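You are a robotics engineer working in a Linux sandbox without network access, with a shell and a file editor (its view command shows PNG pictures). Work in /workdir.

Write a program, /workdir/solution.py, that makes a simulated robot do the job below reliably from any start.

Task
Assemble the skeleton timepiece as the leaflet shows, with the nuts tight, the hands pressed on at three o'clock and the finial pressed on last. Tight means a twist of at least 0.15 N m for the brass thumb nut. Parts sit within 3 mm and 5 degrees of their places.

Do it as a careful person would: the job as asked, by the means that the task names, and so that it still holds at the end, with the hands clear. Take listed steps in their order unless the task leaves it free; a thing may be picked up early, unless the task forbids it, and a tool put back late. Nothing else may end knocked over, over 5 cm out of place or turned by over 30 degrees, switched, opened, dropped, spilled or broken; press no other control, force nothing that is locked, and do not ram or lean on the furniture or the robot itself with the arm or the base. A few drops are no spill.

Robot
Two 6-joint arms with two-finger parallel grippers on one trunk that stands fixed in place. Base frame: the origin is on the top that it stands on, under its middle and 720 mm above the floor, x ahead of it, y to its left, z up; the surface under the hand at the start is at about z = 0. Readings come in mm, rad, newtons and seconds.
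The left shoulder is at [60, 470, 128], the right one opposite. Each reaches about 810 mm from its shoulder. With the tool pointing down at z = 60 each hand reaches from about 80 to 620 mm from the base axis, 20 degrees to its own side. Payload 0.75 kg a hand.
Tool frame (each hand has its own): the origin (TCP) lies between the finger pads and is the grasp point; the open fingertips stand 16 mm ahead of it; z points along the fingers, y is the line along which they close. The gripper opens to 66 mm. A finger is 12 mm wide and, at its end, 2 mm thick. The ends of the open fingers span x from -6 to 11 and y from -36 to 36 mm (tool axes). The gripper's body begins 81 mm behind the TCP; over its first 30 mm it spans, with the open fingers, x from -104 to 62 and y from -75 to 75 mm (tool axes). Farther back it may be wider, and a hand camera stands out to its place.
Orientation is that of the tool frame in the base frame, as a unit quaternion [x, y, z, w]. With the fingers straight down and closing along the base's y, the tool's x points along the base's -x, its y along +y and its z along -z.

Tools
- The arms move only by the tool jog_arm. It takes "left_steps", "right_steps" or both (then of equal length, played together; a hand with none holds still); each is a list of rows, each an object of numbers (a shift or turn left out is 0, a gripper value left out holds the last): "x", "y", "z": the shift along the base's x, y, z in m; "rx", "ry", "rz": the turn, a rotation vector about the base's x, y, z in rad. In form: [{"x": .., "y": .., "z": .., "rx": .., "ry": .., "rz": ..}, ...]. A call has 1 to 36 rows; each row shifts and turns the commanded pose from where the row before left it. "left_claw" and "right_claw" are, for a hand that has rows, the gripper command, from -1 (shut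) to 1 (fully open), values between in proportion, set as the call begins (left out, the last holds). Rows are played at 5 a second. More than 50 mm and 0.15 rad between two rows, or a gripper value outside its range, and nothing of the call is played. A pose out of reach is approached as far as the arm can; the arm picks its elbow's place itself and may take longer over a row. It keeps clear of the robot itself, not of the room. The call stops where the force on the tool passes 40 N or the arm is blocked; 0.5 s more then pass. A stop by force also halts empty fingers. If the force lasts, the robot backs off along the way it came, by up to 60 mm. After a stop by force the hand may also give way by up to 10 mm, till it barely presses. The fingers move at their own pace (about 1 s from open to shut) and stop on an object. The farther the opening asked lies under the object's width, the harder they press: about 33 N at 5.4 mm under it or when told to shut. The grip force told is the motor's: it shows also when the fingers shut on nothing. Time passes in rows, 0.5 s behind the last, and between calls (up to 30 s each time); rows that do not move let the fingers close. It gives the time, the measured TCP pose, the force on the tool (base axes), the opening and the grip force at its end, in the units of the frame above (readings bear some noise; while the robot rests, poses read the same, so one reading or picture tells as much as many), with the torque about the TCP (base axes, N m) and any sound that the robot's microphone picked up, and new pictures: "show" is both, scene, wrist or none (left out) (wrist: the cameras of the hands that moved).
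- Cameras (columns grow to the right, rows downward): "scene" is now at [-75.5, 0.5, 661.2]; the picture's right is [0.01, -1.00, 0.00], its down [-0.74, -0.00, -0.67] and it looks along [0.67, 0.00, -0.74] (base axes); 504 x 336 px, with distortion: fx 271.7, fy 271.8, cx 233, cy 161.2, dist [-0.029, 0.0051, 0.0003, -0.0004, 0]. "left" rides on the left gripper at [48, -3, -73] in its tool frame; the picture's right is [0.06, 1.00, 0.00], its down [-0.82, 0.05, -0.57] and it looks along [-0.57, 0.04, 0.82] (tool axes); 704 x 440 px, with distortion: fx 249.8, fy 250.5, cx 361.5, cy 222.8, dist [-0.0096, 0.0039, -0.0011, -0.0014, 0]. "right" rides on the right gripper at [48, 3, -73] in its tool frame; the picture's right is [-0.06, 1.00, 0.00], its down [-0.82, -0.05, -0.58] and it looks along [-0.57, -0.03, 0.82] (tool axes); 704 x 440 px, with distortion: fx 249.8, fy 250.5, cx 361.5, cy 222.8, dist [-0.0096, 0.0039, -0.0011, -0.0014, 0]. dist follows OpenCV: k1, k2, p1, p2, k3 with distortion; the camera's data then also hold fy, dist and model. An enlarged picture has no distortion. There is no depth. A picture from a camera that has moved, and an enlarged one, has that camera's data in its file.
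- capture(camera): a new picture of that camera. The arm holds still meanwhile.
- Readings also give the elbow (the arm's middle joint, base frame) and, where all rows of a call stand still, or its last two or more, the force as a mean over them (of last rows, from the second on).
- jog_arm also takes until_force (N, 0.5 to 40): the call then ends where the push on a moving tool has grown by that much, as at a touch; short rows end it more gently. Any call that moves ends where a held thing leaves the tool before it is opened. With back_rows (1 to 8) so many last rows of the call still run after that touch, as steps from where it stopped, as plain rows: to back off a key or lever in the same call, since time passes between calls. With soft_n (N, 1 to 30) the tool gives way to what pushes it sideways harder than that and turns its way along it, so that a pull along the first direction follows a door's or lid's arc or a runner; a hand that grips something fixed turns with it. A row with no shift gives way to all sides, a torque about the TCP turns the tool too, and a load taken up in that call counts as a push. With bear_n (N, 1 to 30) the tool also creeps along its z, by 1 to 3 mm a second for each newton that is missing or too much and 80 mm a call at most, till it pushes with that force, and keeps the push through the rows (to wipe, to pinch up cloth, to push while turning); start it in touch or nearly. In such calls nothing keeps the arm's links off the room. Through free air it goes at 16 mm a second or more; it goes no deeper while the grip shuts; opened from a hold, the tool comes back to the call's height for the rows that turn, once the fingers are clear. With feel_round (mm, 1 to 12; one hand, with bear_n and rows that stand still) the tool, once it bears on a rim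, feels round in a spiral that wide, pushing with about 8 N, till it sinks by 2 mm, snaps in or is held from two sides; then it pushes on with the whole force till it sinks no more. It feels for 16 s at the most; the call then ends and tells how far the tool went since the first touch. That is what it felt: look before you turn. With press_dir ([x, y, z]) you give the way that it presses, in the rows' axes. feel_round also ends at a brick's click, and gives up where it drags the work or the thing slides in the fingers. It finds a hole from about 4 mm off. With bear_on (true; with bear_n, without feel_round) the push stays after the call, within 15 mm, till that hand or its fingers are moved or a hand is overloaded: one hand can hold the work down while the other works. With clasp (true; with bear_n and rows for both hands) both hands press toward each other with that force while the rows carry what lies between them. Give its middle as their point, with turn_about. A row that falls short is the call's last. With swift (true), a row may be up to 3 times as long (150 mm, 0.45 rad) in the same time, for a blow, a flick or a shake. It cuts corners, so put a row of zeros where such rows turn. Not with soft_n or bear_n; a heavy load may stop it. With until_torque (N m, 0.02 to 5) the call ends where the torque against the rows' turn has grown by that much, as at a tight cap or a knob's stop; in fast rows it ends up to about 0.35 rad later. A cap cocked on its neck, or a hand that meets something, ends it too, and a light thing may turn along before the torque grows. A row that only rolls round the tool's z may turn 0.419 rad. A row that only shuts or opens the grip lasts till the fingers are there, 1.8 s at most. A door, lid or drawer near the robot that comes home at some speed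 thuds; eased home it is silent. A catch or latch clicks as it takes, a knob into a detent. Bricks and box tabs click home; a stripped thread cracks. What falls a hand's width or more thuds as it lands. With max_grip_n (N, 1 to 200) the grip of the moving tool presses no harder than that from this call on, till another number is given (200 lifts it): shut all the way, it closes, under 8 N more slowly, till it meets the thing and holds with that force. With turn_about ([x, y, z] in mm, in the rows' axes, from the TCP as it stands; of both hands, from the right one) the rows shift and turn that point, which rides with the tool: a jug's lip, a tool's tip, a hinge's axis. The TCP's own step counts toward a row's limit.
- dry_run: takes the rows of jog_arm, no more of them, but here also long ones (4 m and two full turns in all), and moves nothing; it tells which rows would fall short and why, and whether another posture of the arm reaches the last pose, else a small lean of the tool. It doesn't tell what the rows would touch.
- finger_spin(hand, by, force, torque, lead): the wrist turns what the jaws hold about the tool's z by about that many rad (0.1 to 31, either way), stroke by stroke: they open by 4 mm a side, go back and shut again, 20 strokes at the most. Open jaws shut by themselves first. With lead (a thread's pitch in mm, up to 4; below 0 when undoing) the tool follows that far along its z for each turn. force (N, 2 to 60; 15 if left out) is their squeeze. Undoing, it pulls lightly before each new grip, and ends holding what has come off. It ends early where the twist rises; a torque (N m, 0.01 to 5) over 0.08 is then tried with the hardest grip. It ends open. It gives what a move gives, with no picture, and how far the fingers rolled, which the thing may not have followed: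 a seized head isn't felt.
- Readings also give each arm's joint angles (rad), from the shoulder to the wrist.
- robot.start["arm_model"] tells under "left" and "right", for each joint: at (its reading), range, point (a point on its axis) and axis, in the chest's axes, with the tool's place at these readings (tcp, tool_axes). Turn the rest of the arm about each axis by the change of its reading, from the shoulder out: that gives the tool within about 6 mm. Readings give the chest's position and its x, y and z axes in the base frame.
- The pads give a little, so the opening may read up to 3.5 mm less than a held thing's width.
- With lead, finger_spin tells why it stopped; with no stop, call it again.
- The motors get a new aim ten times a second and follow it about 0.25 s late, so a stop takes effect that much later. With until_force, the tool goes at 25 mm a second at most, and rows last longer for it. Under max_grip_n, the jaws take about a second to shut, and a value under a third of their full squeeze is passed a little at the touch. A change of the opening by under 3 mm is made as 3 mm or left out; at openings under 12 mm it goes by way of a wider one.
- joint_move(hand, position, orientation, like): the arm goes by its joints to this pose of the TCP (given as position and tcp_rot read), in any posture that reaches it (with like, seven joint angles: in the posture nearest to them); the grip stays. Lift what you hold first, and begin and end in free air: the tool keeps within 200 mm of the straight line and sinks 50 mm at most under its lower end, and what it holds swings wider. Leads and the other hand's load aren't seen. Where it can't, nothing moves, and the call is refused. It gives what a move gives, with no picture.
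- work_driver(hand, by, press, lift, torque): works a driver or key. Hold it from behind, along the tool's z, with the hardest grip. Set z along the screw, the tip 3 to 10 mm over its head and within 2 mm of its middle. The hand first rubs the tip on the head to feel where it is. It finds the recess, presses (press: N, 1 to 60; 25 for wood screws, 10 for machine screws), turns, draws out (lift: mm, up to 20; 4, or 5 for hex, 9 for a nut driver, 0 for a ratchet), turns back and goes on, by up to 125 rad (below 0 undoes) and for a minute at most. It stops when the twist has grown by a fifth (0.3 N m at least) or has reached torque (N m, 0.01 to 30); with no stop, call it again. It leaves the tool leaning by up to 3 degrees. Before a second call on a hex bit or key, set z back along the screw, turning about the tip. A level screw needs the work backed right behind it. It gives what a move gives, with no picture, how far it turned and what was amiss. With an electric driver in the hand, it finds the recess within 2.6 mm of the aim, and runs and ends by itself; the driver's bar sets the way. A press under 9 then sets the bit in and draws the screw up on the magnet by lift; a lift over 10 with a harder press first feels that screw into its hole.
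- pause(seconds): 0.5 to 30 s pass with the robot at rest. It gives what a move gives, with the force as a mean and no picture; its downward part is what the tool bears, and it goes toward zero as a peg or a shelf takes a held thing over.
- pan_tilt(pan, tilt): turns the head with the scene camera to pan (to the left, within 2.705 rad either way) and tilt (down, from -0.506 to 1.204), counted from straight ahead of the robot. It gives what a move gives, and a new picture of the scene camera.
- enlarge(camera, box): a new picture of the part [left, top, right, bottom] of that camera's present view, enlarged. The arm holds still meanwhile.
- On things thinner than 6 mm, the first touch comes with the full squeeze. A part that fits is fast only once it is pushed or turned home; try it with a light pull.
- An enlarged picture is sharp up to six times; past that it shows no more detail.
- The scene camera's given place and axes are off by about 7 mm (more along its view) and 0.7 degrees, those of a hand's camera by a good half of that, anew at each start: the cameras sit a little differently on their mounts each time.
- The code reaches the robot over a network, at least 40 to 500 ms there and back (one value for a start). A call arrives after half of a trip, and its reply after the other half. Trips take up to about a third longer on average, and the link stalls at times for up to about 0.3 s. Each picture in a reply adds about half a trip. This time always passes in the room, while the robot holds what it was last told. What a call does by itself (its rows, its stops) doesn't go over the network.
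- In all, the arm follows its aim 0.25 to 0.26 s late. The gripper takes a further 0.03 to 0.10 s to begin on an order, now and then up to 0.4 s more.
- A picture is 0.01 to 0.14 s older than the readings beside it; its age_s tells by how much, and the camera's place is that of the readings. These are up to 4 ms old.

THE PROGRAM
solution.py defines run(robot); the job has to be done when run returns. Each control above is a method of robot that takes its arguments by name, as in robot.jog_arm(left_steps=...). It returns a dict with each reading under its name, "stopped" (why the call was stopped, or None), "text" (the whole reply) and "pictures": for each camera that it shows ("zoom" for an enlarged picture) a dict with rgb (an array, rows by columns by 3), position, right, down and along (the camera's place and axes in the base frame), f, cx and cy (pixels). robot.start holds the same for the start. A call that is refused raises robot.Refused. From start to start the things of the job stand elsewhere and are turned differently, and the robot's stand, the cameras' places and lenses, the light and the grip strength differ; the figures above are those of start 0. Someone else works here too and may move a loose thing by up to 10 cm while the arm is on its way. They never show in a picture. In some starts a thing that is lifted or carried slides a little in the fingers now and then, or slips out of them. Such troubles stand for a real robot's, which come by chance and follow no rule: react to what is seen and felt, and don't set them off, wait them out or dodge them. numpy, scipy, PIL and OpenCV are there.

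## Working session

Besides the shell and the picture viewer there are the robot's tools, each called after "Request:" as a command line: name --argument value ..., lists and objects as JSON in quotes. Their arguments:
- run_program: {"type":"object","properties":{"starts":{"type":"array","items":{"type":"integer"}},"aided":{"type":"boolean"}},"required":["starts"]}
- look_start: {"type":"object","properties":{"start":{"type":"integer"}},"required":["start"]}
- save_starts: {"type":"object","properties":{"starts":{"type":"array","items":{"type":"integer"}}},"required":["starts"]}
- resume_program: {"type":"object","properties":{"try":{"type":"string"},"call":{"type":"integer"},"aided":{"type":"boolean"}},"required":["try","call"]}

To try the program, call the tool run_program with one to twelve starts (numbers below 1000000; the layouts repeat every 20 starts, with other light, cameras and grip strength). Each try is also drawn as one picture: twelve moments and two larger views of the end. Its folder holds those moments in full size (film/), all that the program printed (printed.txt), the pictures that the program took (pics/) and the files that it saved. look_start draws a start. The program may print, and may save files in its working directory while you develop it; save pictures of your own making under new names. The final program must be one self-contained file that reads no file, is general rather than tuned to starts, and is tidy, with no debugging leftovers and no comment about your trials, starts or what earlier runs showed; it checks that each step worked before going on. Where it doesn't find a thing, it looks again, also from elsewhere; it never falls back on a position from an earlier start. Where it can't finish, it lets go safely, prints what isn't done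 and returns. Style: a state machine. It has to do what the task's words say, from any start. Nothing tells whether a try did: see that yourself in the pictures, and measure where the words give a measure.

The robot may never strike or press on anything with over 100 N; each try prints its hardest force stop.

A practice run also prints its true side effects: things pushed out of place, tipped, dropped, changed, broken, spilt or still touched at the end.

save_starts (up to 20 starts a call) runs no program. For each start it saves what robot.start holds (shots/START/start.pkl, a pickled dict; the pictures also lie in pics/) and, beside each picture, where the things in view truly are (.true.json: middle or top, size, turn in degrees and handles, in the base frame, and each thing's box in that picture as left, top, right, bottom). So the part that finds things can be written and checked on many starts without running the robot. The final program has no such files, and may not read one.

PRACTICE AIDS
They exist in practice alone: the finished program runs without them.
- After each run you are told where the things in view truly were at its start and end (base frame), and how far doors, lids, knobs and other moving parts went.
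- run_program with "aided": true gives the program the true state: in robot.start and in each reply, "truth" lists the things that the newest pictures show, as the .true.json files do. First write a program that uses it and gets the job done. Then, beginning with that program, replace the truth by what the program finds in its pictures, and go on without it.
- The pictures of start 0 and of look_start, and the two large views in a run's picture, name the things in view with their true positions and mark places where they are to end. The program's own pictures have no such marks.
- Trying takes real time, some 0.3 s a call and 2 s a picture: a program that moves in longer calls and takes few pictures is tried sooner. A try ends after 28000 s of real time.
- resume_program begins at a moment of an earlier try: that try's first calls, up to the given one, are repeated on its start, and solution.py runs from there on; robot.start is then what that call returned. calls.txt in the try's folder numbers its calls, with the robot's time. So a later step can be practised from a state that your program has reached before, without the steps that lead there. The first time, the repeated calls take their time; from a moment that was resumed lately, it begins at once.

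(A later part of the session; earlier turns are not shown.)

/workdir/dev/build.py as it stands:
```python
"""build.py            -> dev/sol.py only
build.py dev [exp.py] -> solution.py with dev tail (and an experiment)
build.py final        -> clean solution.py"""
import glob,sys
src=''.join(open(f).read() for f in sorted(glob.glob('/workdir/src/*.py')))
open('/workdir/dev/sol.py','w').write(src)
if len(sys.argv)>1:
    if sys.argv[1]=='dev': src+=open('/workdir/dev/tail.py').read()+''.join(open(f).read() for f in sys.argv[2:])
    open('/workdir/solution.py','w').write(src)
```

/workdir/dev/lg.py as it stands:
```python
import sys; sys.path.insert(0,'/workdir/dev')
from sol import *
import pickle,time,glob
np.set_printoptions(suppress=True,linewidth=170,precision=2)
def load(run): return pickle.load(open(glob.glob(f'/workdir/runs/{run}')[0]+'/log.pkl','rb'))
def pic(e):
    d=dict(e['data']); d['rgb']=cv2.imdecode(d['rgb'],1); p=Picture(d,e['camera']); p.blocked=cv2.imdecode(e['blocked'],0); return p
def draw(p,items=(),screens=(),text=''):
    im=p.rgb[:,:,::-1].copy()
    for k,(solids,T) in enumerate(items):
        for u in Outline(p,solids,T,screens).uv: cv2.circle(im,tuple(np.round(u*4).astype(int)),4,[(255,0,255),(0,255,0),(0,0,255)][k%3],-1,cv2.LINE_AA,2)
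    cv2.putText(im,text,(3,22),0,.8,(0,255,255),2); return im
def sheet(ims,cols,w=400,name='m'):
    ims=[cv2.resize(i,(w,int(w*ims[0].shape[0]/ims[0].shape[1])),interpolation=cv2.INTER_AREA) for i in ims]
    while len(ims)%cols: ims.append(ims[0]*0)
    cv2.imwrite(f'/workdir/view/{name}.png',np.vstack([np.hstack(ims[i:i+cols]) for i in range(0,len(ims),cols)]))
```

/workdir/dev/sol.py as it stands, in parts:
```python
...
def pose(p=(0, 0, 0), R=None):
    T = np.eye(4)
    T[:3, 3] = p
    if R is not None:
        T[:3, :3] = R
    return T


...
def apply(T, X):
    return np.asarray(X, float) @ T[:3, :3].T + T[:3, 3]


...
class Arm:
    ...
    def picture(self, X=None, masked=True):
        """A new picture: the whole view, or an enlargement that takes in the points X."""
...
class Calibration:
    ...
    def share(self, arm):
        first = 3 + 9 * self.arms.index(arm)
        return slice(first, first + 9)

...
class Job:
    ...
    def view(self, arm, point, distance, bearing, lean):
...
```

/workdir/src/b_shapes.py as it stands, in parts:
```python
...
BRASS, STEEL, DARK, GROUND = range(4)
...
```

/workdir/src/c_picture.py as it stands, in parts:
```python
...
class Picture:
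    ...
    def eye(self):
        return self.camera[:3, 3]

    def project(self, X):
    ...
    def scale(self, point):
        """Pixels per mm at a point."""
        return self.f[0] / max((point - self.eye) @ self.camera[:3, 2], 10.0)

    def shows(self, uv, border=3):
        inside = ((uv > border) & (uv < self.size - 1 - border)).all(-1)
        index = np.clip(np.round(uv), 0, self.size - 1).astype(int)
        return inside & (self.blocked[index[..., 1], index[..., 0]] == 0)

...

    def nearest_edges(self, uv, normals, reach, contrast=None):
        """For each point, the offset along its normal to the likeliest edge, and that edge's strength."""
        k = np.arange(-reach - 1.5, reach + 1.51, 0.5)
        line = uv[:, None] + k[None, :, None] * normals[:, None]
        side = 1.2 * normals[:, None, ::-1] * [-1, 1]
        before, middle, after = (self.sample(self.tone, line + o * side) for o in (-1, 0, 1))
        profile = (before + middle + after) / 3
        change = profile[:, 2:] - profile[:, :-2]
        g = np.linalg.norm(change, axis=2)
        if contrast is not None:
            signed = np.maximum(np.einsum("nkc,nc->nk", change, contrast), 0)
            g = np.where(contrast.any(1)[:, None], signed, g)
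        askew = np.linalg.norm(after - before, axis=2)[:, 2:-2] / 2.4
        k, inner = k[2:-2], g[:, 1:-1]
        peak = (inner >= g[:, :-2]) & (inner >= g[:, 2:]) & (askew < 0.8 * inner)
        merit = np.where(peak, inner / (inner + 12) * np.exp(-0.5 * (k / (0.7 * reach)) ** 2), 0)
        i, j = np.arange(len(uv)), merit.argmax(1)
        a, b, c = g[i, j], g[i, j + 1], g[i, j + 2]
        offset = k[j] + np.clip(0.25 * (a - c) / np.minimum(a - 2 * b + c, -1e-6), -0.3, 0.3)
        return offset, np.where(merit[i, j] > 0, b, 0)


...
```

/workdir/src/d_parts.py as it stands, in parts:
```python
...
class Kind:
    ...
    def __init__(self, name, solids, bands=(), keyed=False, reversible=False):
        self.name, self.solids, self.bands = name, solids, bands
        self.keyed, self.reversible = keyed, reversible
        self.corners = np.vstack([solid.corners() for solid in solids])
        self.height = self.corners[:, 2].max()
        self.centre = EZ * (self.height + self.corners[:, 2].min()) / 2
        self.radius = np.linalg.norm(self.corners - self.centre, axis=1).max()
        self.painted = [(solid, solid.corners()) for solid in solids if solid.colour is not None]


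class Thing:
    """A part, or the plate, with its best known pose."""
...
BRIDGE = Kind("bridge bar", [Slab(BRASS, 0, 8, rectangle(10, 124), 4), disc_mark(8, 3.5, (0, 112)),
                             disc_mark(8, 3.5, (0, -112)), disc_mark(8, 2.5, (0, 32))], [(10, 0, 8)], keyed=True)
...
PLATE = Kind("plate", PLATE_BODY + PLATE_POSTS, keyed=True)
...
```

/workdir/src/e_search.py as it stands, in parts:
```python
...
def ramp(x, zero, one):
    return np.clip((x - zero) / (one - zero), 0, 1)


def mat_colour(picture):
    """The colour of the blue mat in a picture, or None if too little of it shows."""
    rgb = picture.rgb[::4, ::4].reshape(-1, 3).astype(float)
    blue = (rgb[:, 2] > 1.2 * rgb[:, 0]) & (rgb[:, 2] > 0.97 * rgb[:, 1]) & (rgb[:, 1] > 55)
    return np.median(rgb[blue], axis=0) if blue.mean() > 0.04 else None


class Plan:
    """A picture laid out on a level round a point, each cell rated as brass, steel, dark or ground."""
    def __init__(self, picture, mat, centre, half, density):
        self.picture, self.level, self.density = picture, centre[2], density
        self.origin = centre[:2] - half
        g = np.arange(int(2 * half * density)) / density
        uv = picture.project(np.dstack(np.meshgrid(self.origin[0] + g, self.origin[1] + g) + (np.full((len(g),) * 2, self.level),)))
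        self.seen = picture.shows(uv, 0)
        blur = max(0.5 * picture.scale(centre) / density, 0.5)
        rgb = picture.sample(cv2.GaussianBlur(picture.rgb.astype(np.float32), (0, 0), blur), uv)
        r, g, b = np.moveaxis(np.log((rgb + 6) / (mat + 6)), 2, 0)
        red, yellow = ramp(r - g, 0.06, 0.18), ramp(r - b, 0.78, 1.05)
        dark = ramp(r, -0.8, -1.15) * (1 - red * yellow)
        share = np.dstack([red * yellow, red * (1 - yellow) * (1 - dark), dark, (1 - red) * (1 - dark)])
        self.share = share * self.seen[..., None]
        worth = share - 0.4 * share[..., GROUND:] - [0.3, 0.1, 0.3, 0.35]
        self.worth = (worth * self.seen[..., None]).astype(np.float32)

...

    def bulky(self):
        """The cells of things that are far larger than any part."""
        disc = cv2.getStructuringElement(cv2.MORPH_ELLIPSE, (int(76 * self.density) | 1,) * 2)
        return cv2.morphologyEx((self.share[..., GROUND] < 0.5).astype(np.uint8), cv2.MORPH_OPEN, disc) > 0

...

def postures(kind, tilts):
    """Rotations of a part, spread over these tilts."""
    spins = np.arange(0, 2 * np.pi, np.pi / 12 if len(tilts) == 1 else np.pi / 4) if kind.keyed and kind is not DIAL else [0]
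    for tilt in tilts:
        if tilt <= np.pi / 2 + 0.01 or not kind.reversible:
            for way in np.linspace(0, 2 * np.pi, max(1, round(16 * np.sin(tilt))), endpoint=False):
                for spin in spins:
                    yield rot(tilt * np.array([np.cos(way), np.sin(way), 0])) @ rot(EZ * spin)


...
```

View /workdir/view/m.png

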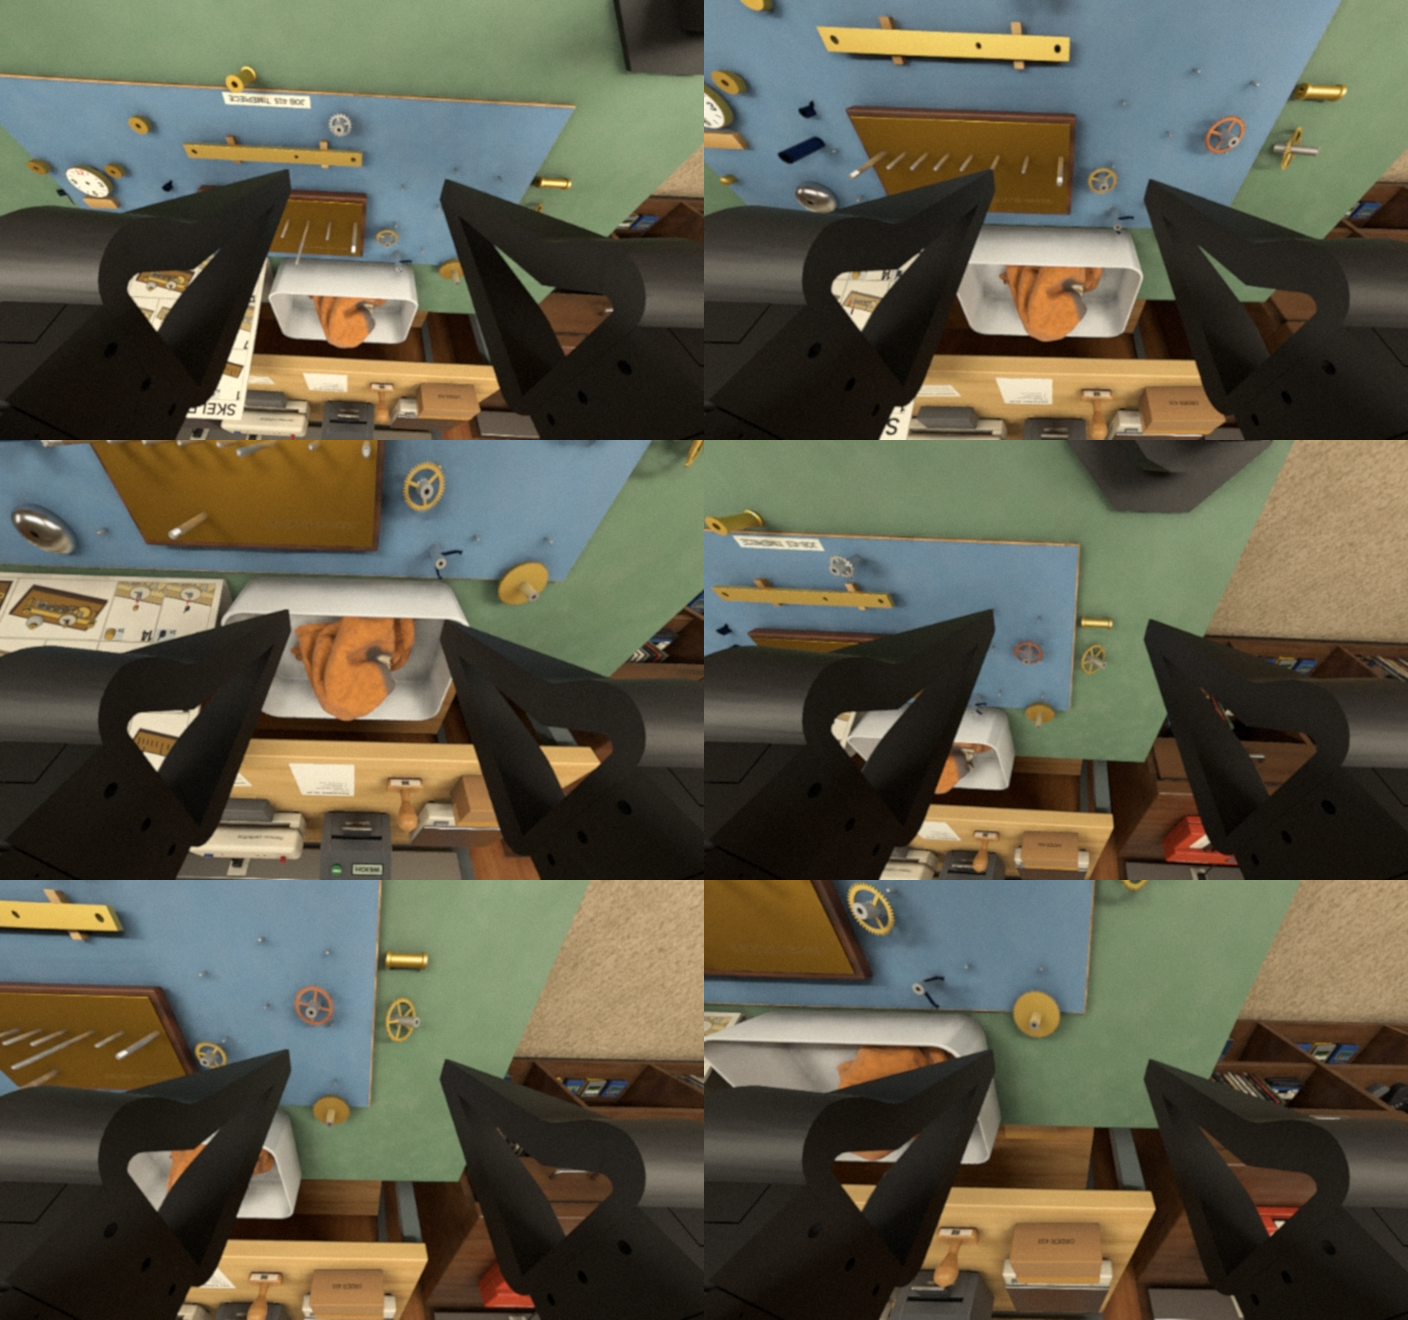

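```bash
cd /workdir; cat > dev/t3.py <<'E'
from lg import *
for run in ('011_start0','011_start9','011_start17'):
    L=load(run); seen={}
    for e in L:
        for t in e['truth'] or []: seen[t['name']]=t
    print(run)
    for n,t in seen.items():
        if run=='011_start0' or not any(k in n for k in('wheel','nut','hand','pillar','barrel','anchor','finial','stem','bell')): print('  ',n,t.get('centre'),t.get('size'),t.get('yaw'),t.get('tilt'),t.get('foot_top_z'),[k for k in t if k not in('name','centre','size','yaw','tilt','foot_top_z')])
E
cd dev; python t3.py; ls /workdir/runs/011_start0 /workdir/runs/011_start0/film | head -40
```

```text
011_start0
   mainspring barrel [544.0, 378.0, 29.0] [59.0, 59.0, 44.0] -170.0 19 [-3.0, 61.0] []
   center wheel [367.0, 378.0, 32.0] [53.0, 53.0, 44.0] -173.0 0 [10.0, 54.0] []
   third wheel [466.0, 286.0, 32.0] [45.0, 45.0, 44.0] 130.0 0 [10.0, 54.0] []
   fourth wheel [447.0, 178.0, 32.0] [39.0, 39.0, 44.0] 26.0 0 [10.0, 54.0] []
   escape wheel [366.0, 255.0, 32.0] [29.0, 29.0, 44.0] -90.0 0 [10.0, 54.0] []
   pallet anchor [331.0, 197.0, 32.0] [25.0, 39.0, 44.0] -90.0 0 [10.0, 54.0] []
   brass pillar [221.0, 150.0, 33.0] [18.0, 18.0, 45.0] 66.0 0 [10.0, 55.0] []
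   bridge bar [281.0, 0.0, 24.0] [248.0, 20.0, 8.0] -90.0 0 [20.0, 28.0] []
   clock face [404.0, -383.0, 17.0] [56.0, 56.0, 13.0] -66.0 0 [10.0, 23.0] []
   bell stem [379.0, -190.0, 35.0] [16.0, 16.0, 50.0] -122.0 0 [10.0, 60.0] []
   steel bell [481.0, -270.0, 20.0] [52.0, 52.0, 20.0] -90.0 0 [10.0, 30.0] []
   brass thumb nut [316.0, -375.0, 17.0] [23.0, 23.0, 13.0] 177.0 0 [10.0, 23.0] []
   short hour pointer [506.0, -158.0, 15.0] [23.0, 12.0, 10.0] 28.0 0 [10.0, 20.0] []
   timepiece back plate [418.0, 0.0, 68.0] [270.0, 145.0, 116.0] -90.0 0 [10.0, 126.0] []
   long minute pointer [425.0, -282.0, 15.0] [12.0, 32.0, 10.0] 34.0 0 [10.0, 20.0] []
011_start9
   bridge bar [281.0, 0.0, 24.0] [248.0, 20.0, 8.0] -90.0 0 [20.0, 28.0] []
   clock face [375.0, -313.0, 20.0] [56.0, 56.0, 13.0] -1.0 15 [6.0, 33.0] []
   short hour pointer [336.0, -157.0, 15.0] [23.0, 12.0, 10.0] -172.0 0 [10.0, 20.0] []
   timepiece back plate [418.0, 0.0, 68.0] [270.0, 145.0, 116.0] -90.0 0 [10.0, 126.0] []
   clock job board [366.0, 0.0, 12.0] [780.0, 330.0, 24.0] -90.0 0 [0.0, 24.0] []
   timepiece leaflet [640.0, -285.0, 133.0] [420.0, 193.0, 265.0] -90.0 0 [0.0, 265.0] []
   small wash tub [644.0, 100.0, 45.0] [300.0, 214.0, 90.0] -90.0 0 [0.0, 90.0] []
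   orange t-shirt [653.0, 110.0, 39.0] None None None None ['corners', 'top_z', 'own_corners', 'lies_open', 'neck']
   folded orange t-shirt [93.0, 1.0, -189.0] [215.0, 244.0, 21.0] 1.0 0 [-199.0, -179.0] []
011_start17
   bridge bar [281.0, 0.0, 24.0] [248.0, 20.0, 8.0] -90.0 0 [20.0, 28.0] []
   clock face [350.0, -316.0, 17.0] [56.0, 56.0, 13.0] 85.0 0 [10.0, 23.0] []
   short hour pointer [352.0, -192.0, 15.0] [23.0, 12.0, 10.0] 140.0 0 [10.0, 20.0] []
/workdir/runs/011_start0:
calls.txt
film
film.png
log.pkl
pics
printed.txt
solution.py

/workdir/runs/011_start0/film:
00_0s.png
01_11s.png
02_17s.png
03_30s.png
04_35s.png
05_47s.png
06_52s.png
07_63s.png
08_69s.png
09_81s.png
10_87s.png
11_96s.png
```

```bash
cd /workdir
python - <<'E'
import re
s=open('src/e_search.py').read()
s=s.replace('''        self.origin = centre[:2] - half
        g = np.arange(int(2 * half * density)) / density
        uv = picture.project(np.dstack(np.meshgrid(self.origin[0] + g, self.origin[1] + g) + (np.full((len(g),) * 2, self.level),)))
        self.seen = picture.shows(uv, 0)
        blur = max(0.5 * picture.scale(centre) / density, 0.5)
''','''        self.origin = centre[:2] - half
        x, y = np.meshgrid(*[np.arange(low, high, 1 / density) for low, high in zip(self.origin, centre[:2] + half)])
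        self.points = np.dstack([x, y, np.full(x.shape, self.level)]).astype(np.float32)
        uv = picture.project(self.points)
        self.seen = picture.shows(uv, 0)
        blur = max(0.5 * picture.f[0] / (picture.eye[2] - self.level) / density, 0.5)
''')
a=s.index('    def bulky(self):'); b=s.index('def postures')
s=s[:a]+'''    def covered(self, things):
        """The cells that these things cover in this view."""
        mask = np.zeros(self.seen.shape, np.uint8)
        for thing in things:
            for corners in thing.kind.lumps:
                cv2.fillConvexPoly(mask, cv2.convexHull(np.round(self.cells(apply(thing.T, corners))).astype(np.int32)), 1)
        return grown(mask, 4 * self.density)

    def strange(self, things):
        """How surely each cell shows something that is neither ground nor one of these things."""
        return ramp(self.share[..., GROUND], 0.7, 0.3) * self.seen * ~self.covered(things)

    def best_spot(self, things, allowed):
        """The allowed point where something small and unknown stands out most, and how much it does."""
        strange = self.strange(things).astype(np.float32)
        strange[grown(bulky(strange > 0.5, self.density), 4 * self.density)] = 0
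        fine, broad = (cv2.GaussianBlur(strange, (0, 0), width * self.density) for width in (4, 12))
        best = np.unravel_index(((fine + 0.5 * broad) * allowed).argmax(), fine.shape)
        return self.points[best].astype(float), float(fine[best] * allowed[best])


'''+s[b:]
s=s.replace('''def mat_colour(''','''def grown(mask, radius):
    return cv2.distanceTransform((mask == 0).astype(np.uint8), cv2.DIST_L2, 5) <= radius


def bulky(mask, density):
    """The parts of a mask that are far larger than any part of the timepiece."""
    return grown(~grown(~mask, 38 * density), 40 * density) & mask


def mat_colour(''')
open('src/e_search.py','w').write(s)
s=open('src/d_parts.py').read()
s=s.replace('''        self.painted =''','''        self.lumps = [solid.corners() for solid in solids] if self.radius > 100 else [self.corners]
        self.painted =''')
open('src/d_parts.py','w').write(s)
s=open('src/c_picture.py').read()
s=s.replace("reach, contrast=None):","reach):").replace('''        change = profile[:, 2:] - profile[:, :-2]
        g = np.linalg.norm(change, axis=2)
        if contrast is not None:
            signed = np.maximum(np.einsum("nkc,nc->nk", change, contrast), 0)
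            g = np.where(contrast.any(1)[:, None], signed, g)
''','''        g = np.linalg.norm(profile[:, 2:] - profile[:, :-2], axis=2)
''')
open('src/c_picture.py','w').write(s)
E
python dev/build.py; cat > dev/t2.py <<'E'
from lg import *
ims=[]
for run in('011_start0','011_start9','011_start17'):
    L=[e for e in load(run) if e['wide']]; 
    idx=[i for i,e in enumerate(L) if (i+1==len(L) or L[i+1]['call']-e['call']==2 or L[i+1]['side']!=e['side'])]
    things=[Thing(PLATE,pose([418,0,36])),Thing(BRIDGE,pose([281,0,20]))]; n=0
    cells=[(x,s*y) for s in(1,-1) for y in(130,380) for x in(200,350,500)]
    for i,c in zip(idx[-12:],cells):
        p=pic(L[i]); t=time.time(); pl=Plan(p,L[i]['mat'],np.array([400,0,20.]),np.array([320,560]),.7)
        ok=(np.abs(pl.points[...,:2]-c)<(90,140)).all(2)
        im=p.rgb[:300,:,::-1].copy()
        while 1:
            q,v=pl.best_spot(things,ok)
            if v<.3: break
            ok&=np.linalg.norm(pl.points-q,axis=2)>25; n+=1
            u=p.project(q).astype(int); cv2.circle(im,tuple(u),9,(0,0,255),1); cv2.putText(im,'%d'%(v*100),tuple(u+8),0,.45,(0,255,255))
        if run=='011_start9': ims.append(im)
    print(n,time.time()-t)
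sheet(ims[-12:],3,560)
E
cd dev; python t2.py
```

```text
154 0.8302900791168213
160 0.5162053108215332
188 0.5083944797515869
```

View /workdir/view/m.png

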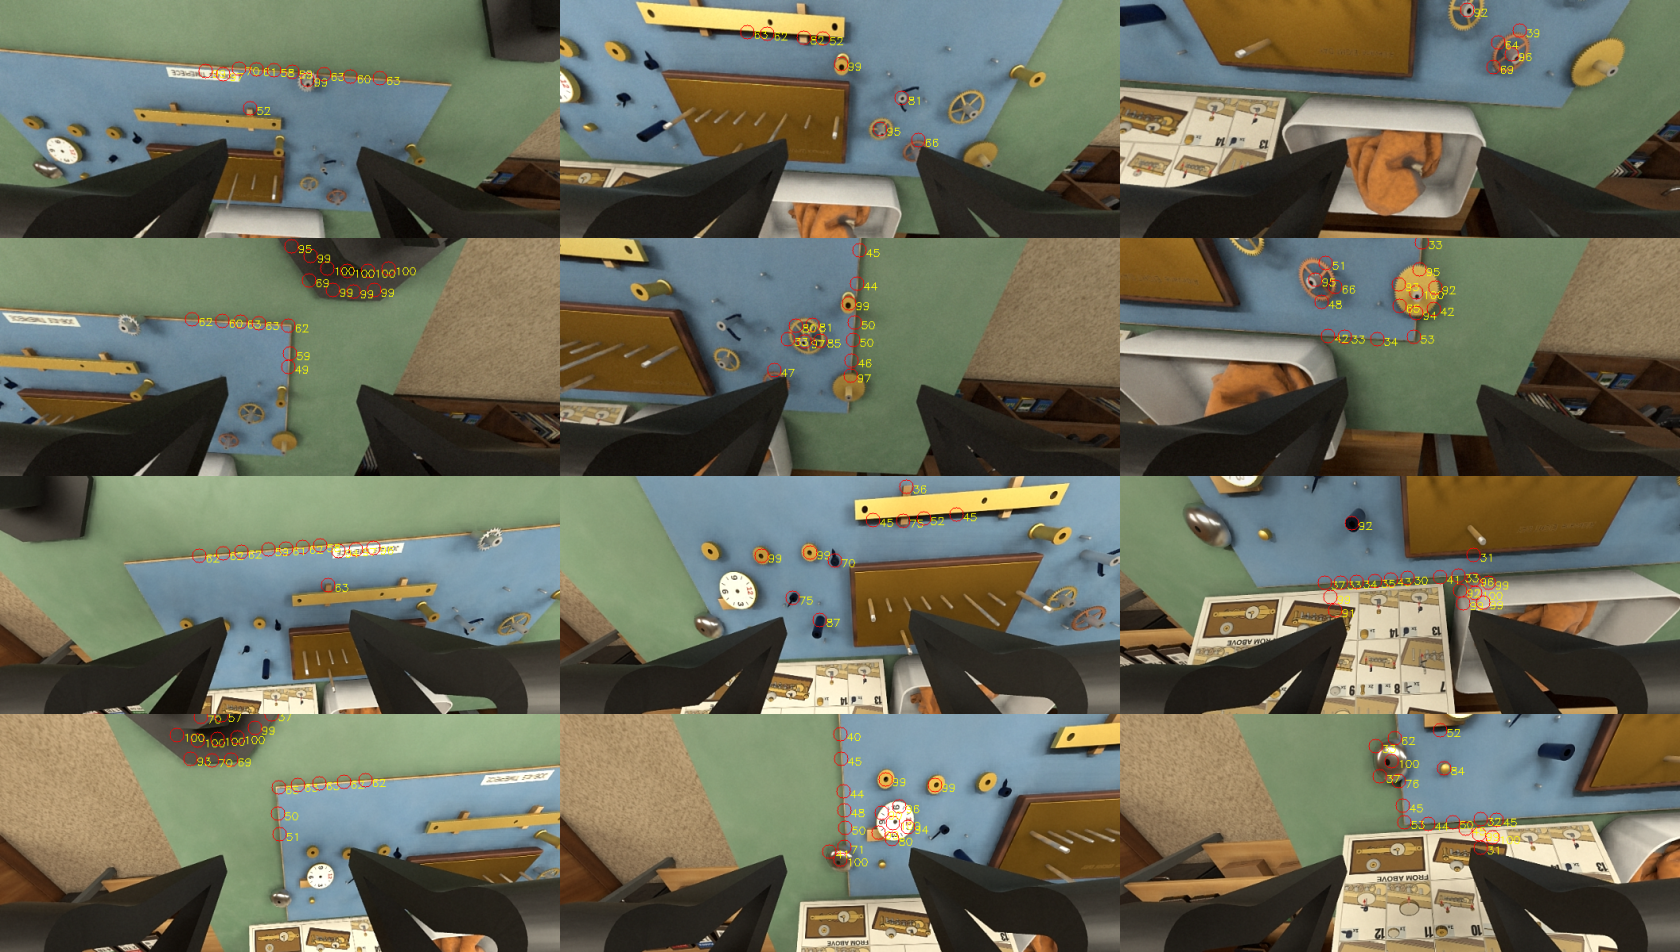

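```bash
cd /workdir; python - <<'E'
s=open('src/e_search.py').read()
a=s.index('    def strange(self, things):'); b=s.index('def postures')
s=s[:a]+'''    def strange(self):
        """How surely each cell shows something other than ground."""
        return (ramp(self.share[..., GROUND], 0.7, 0.3) * self.seen).astype(np.float32)

    def small(self):
        """The same, without bulky things and long straight ones."""
        strange, length = self.strange(), int(85 * self.density) | 1
        closed = cv2.morphologyEx(strange, cv2.MORPH_CLOSE, np.ones((3, 3), np.uint8))
        straight = [cv2.morphologyEx(closed, cv2.MORPH_OPEN, np.ones(shape, np.uint8)) for shape in ((1, length), (length, 1))]
        bulk = bulky((closed > 0.5) | ~self.seen, self.density)
        return np.maximum(strange - cv2.dilate(np.maximum(*straight), np.ones((3, 3), np.uint8)), 0) * ~bulk

    def spots(self, things, reach):
        """Points near the middle of the view where something small and unknown stands out, and how much."""
        small = self.small() * ~self.covered(things)
        fine, broad = (cv2.GaussianBlur(small, (0, 0), width * self.density) for width in (4, 12))
        merit = (fine + 0.5 * broad) * (np.linalg.norm(self.points - self.picture.eye, axis=2) < reach) * (fine > 0.3)
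        while merit.max() > 0:
            best = np.unravel_index(merit.argmax(), merit.shape)
            yield self.points[best].astype(float), float(fine[best])
            cv2.circle(merit, (int(best[1]), int(best[0])), int(24 * self.density), 0, -1)


'''+s[b:]
open('src/e_search.py','w').write(s)
E
python dev/build.py; cat > dev/t2.py <<'E'
from lg import *
for run in('011_start0','011_start9','011_start17'):
    ims=[]
    L=[e for e in load(run) if e['wide']]; 
    idx=[i for i,e in enumerate(L) if (i+1==len(L) or L[i+1]['call']-e['call']==2 or L[i+1]['side']!=e['side'])]
    things=[Thing(PLATE,pose([418,0,36])),Thing(BRIDGE,pose([281,0,20]))]; n=0
    cells=[(x,s*y) for s in(1,-1) for y in(130,380) for x in(200,350,500)]
    for i,c in zip(idx[-12:],cells):
        p=pic(L[i]); t=time.time(); pl=Plan(p,L[i]['mat'],np.array([400,0,20.]),np.array([320,560]),.7)
        im=p.rgb[:300,:,::-1].copy()
        for q,v in pl.spots(things,385):
            n+=1
            u=p.project(q).astype(int); cv2.circle(im,tuple(u),9,(0,0,255),1); cv2.putText(im,'%d'%(v*100),tuple(u+8),0,.45,(0,255,255))
        ims.append(im)
    print(n,time.time()-t)
    if run=='011_start9': sheet(ims[-12:],3,560)
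E
cd dev; python t2.py
```

```text
88 0.09072256088256836
101 0.09090042114257812
97 0.09021162986755371
```

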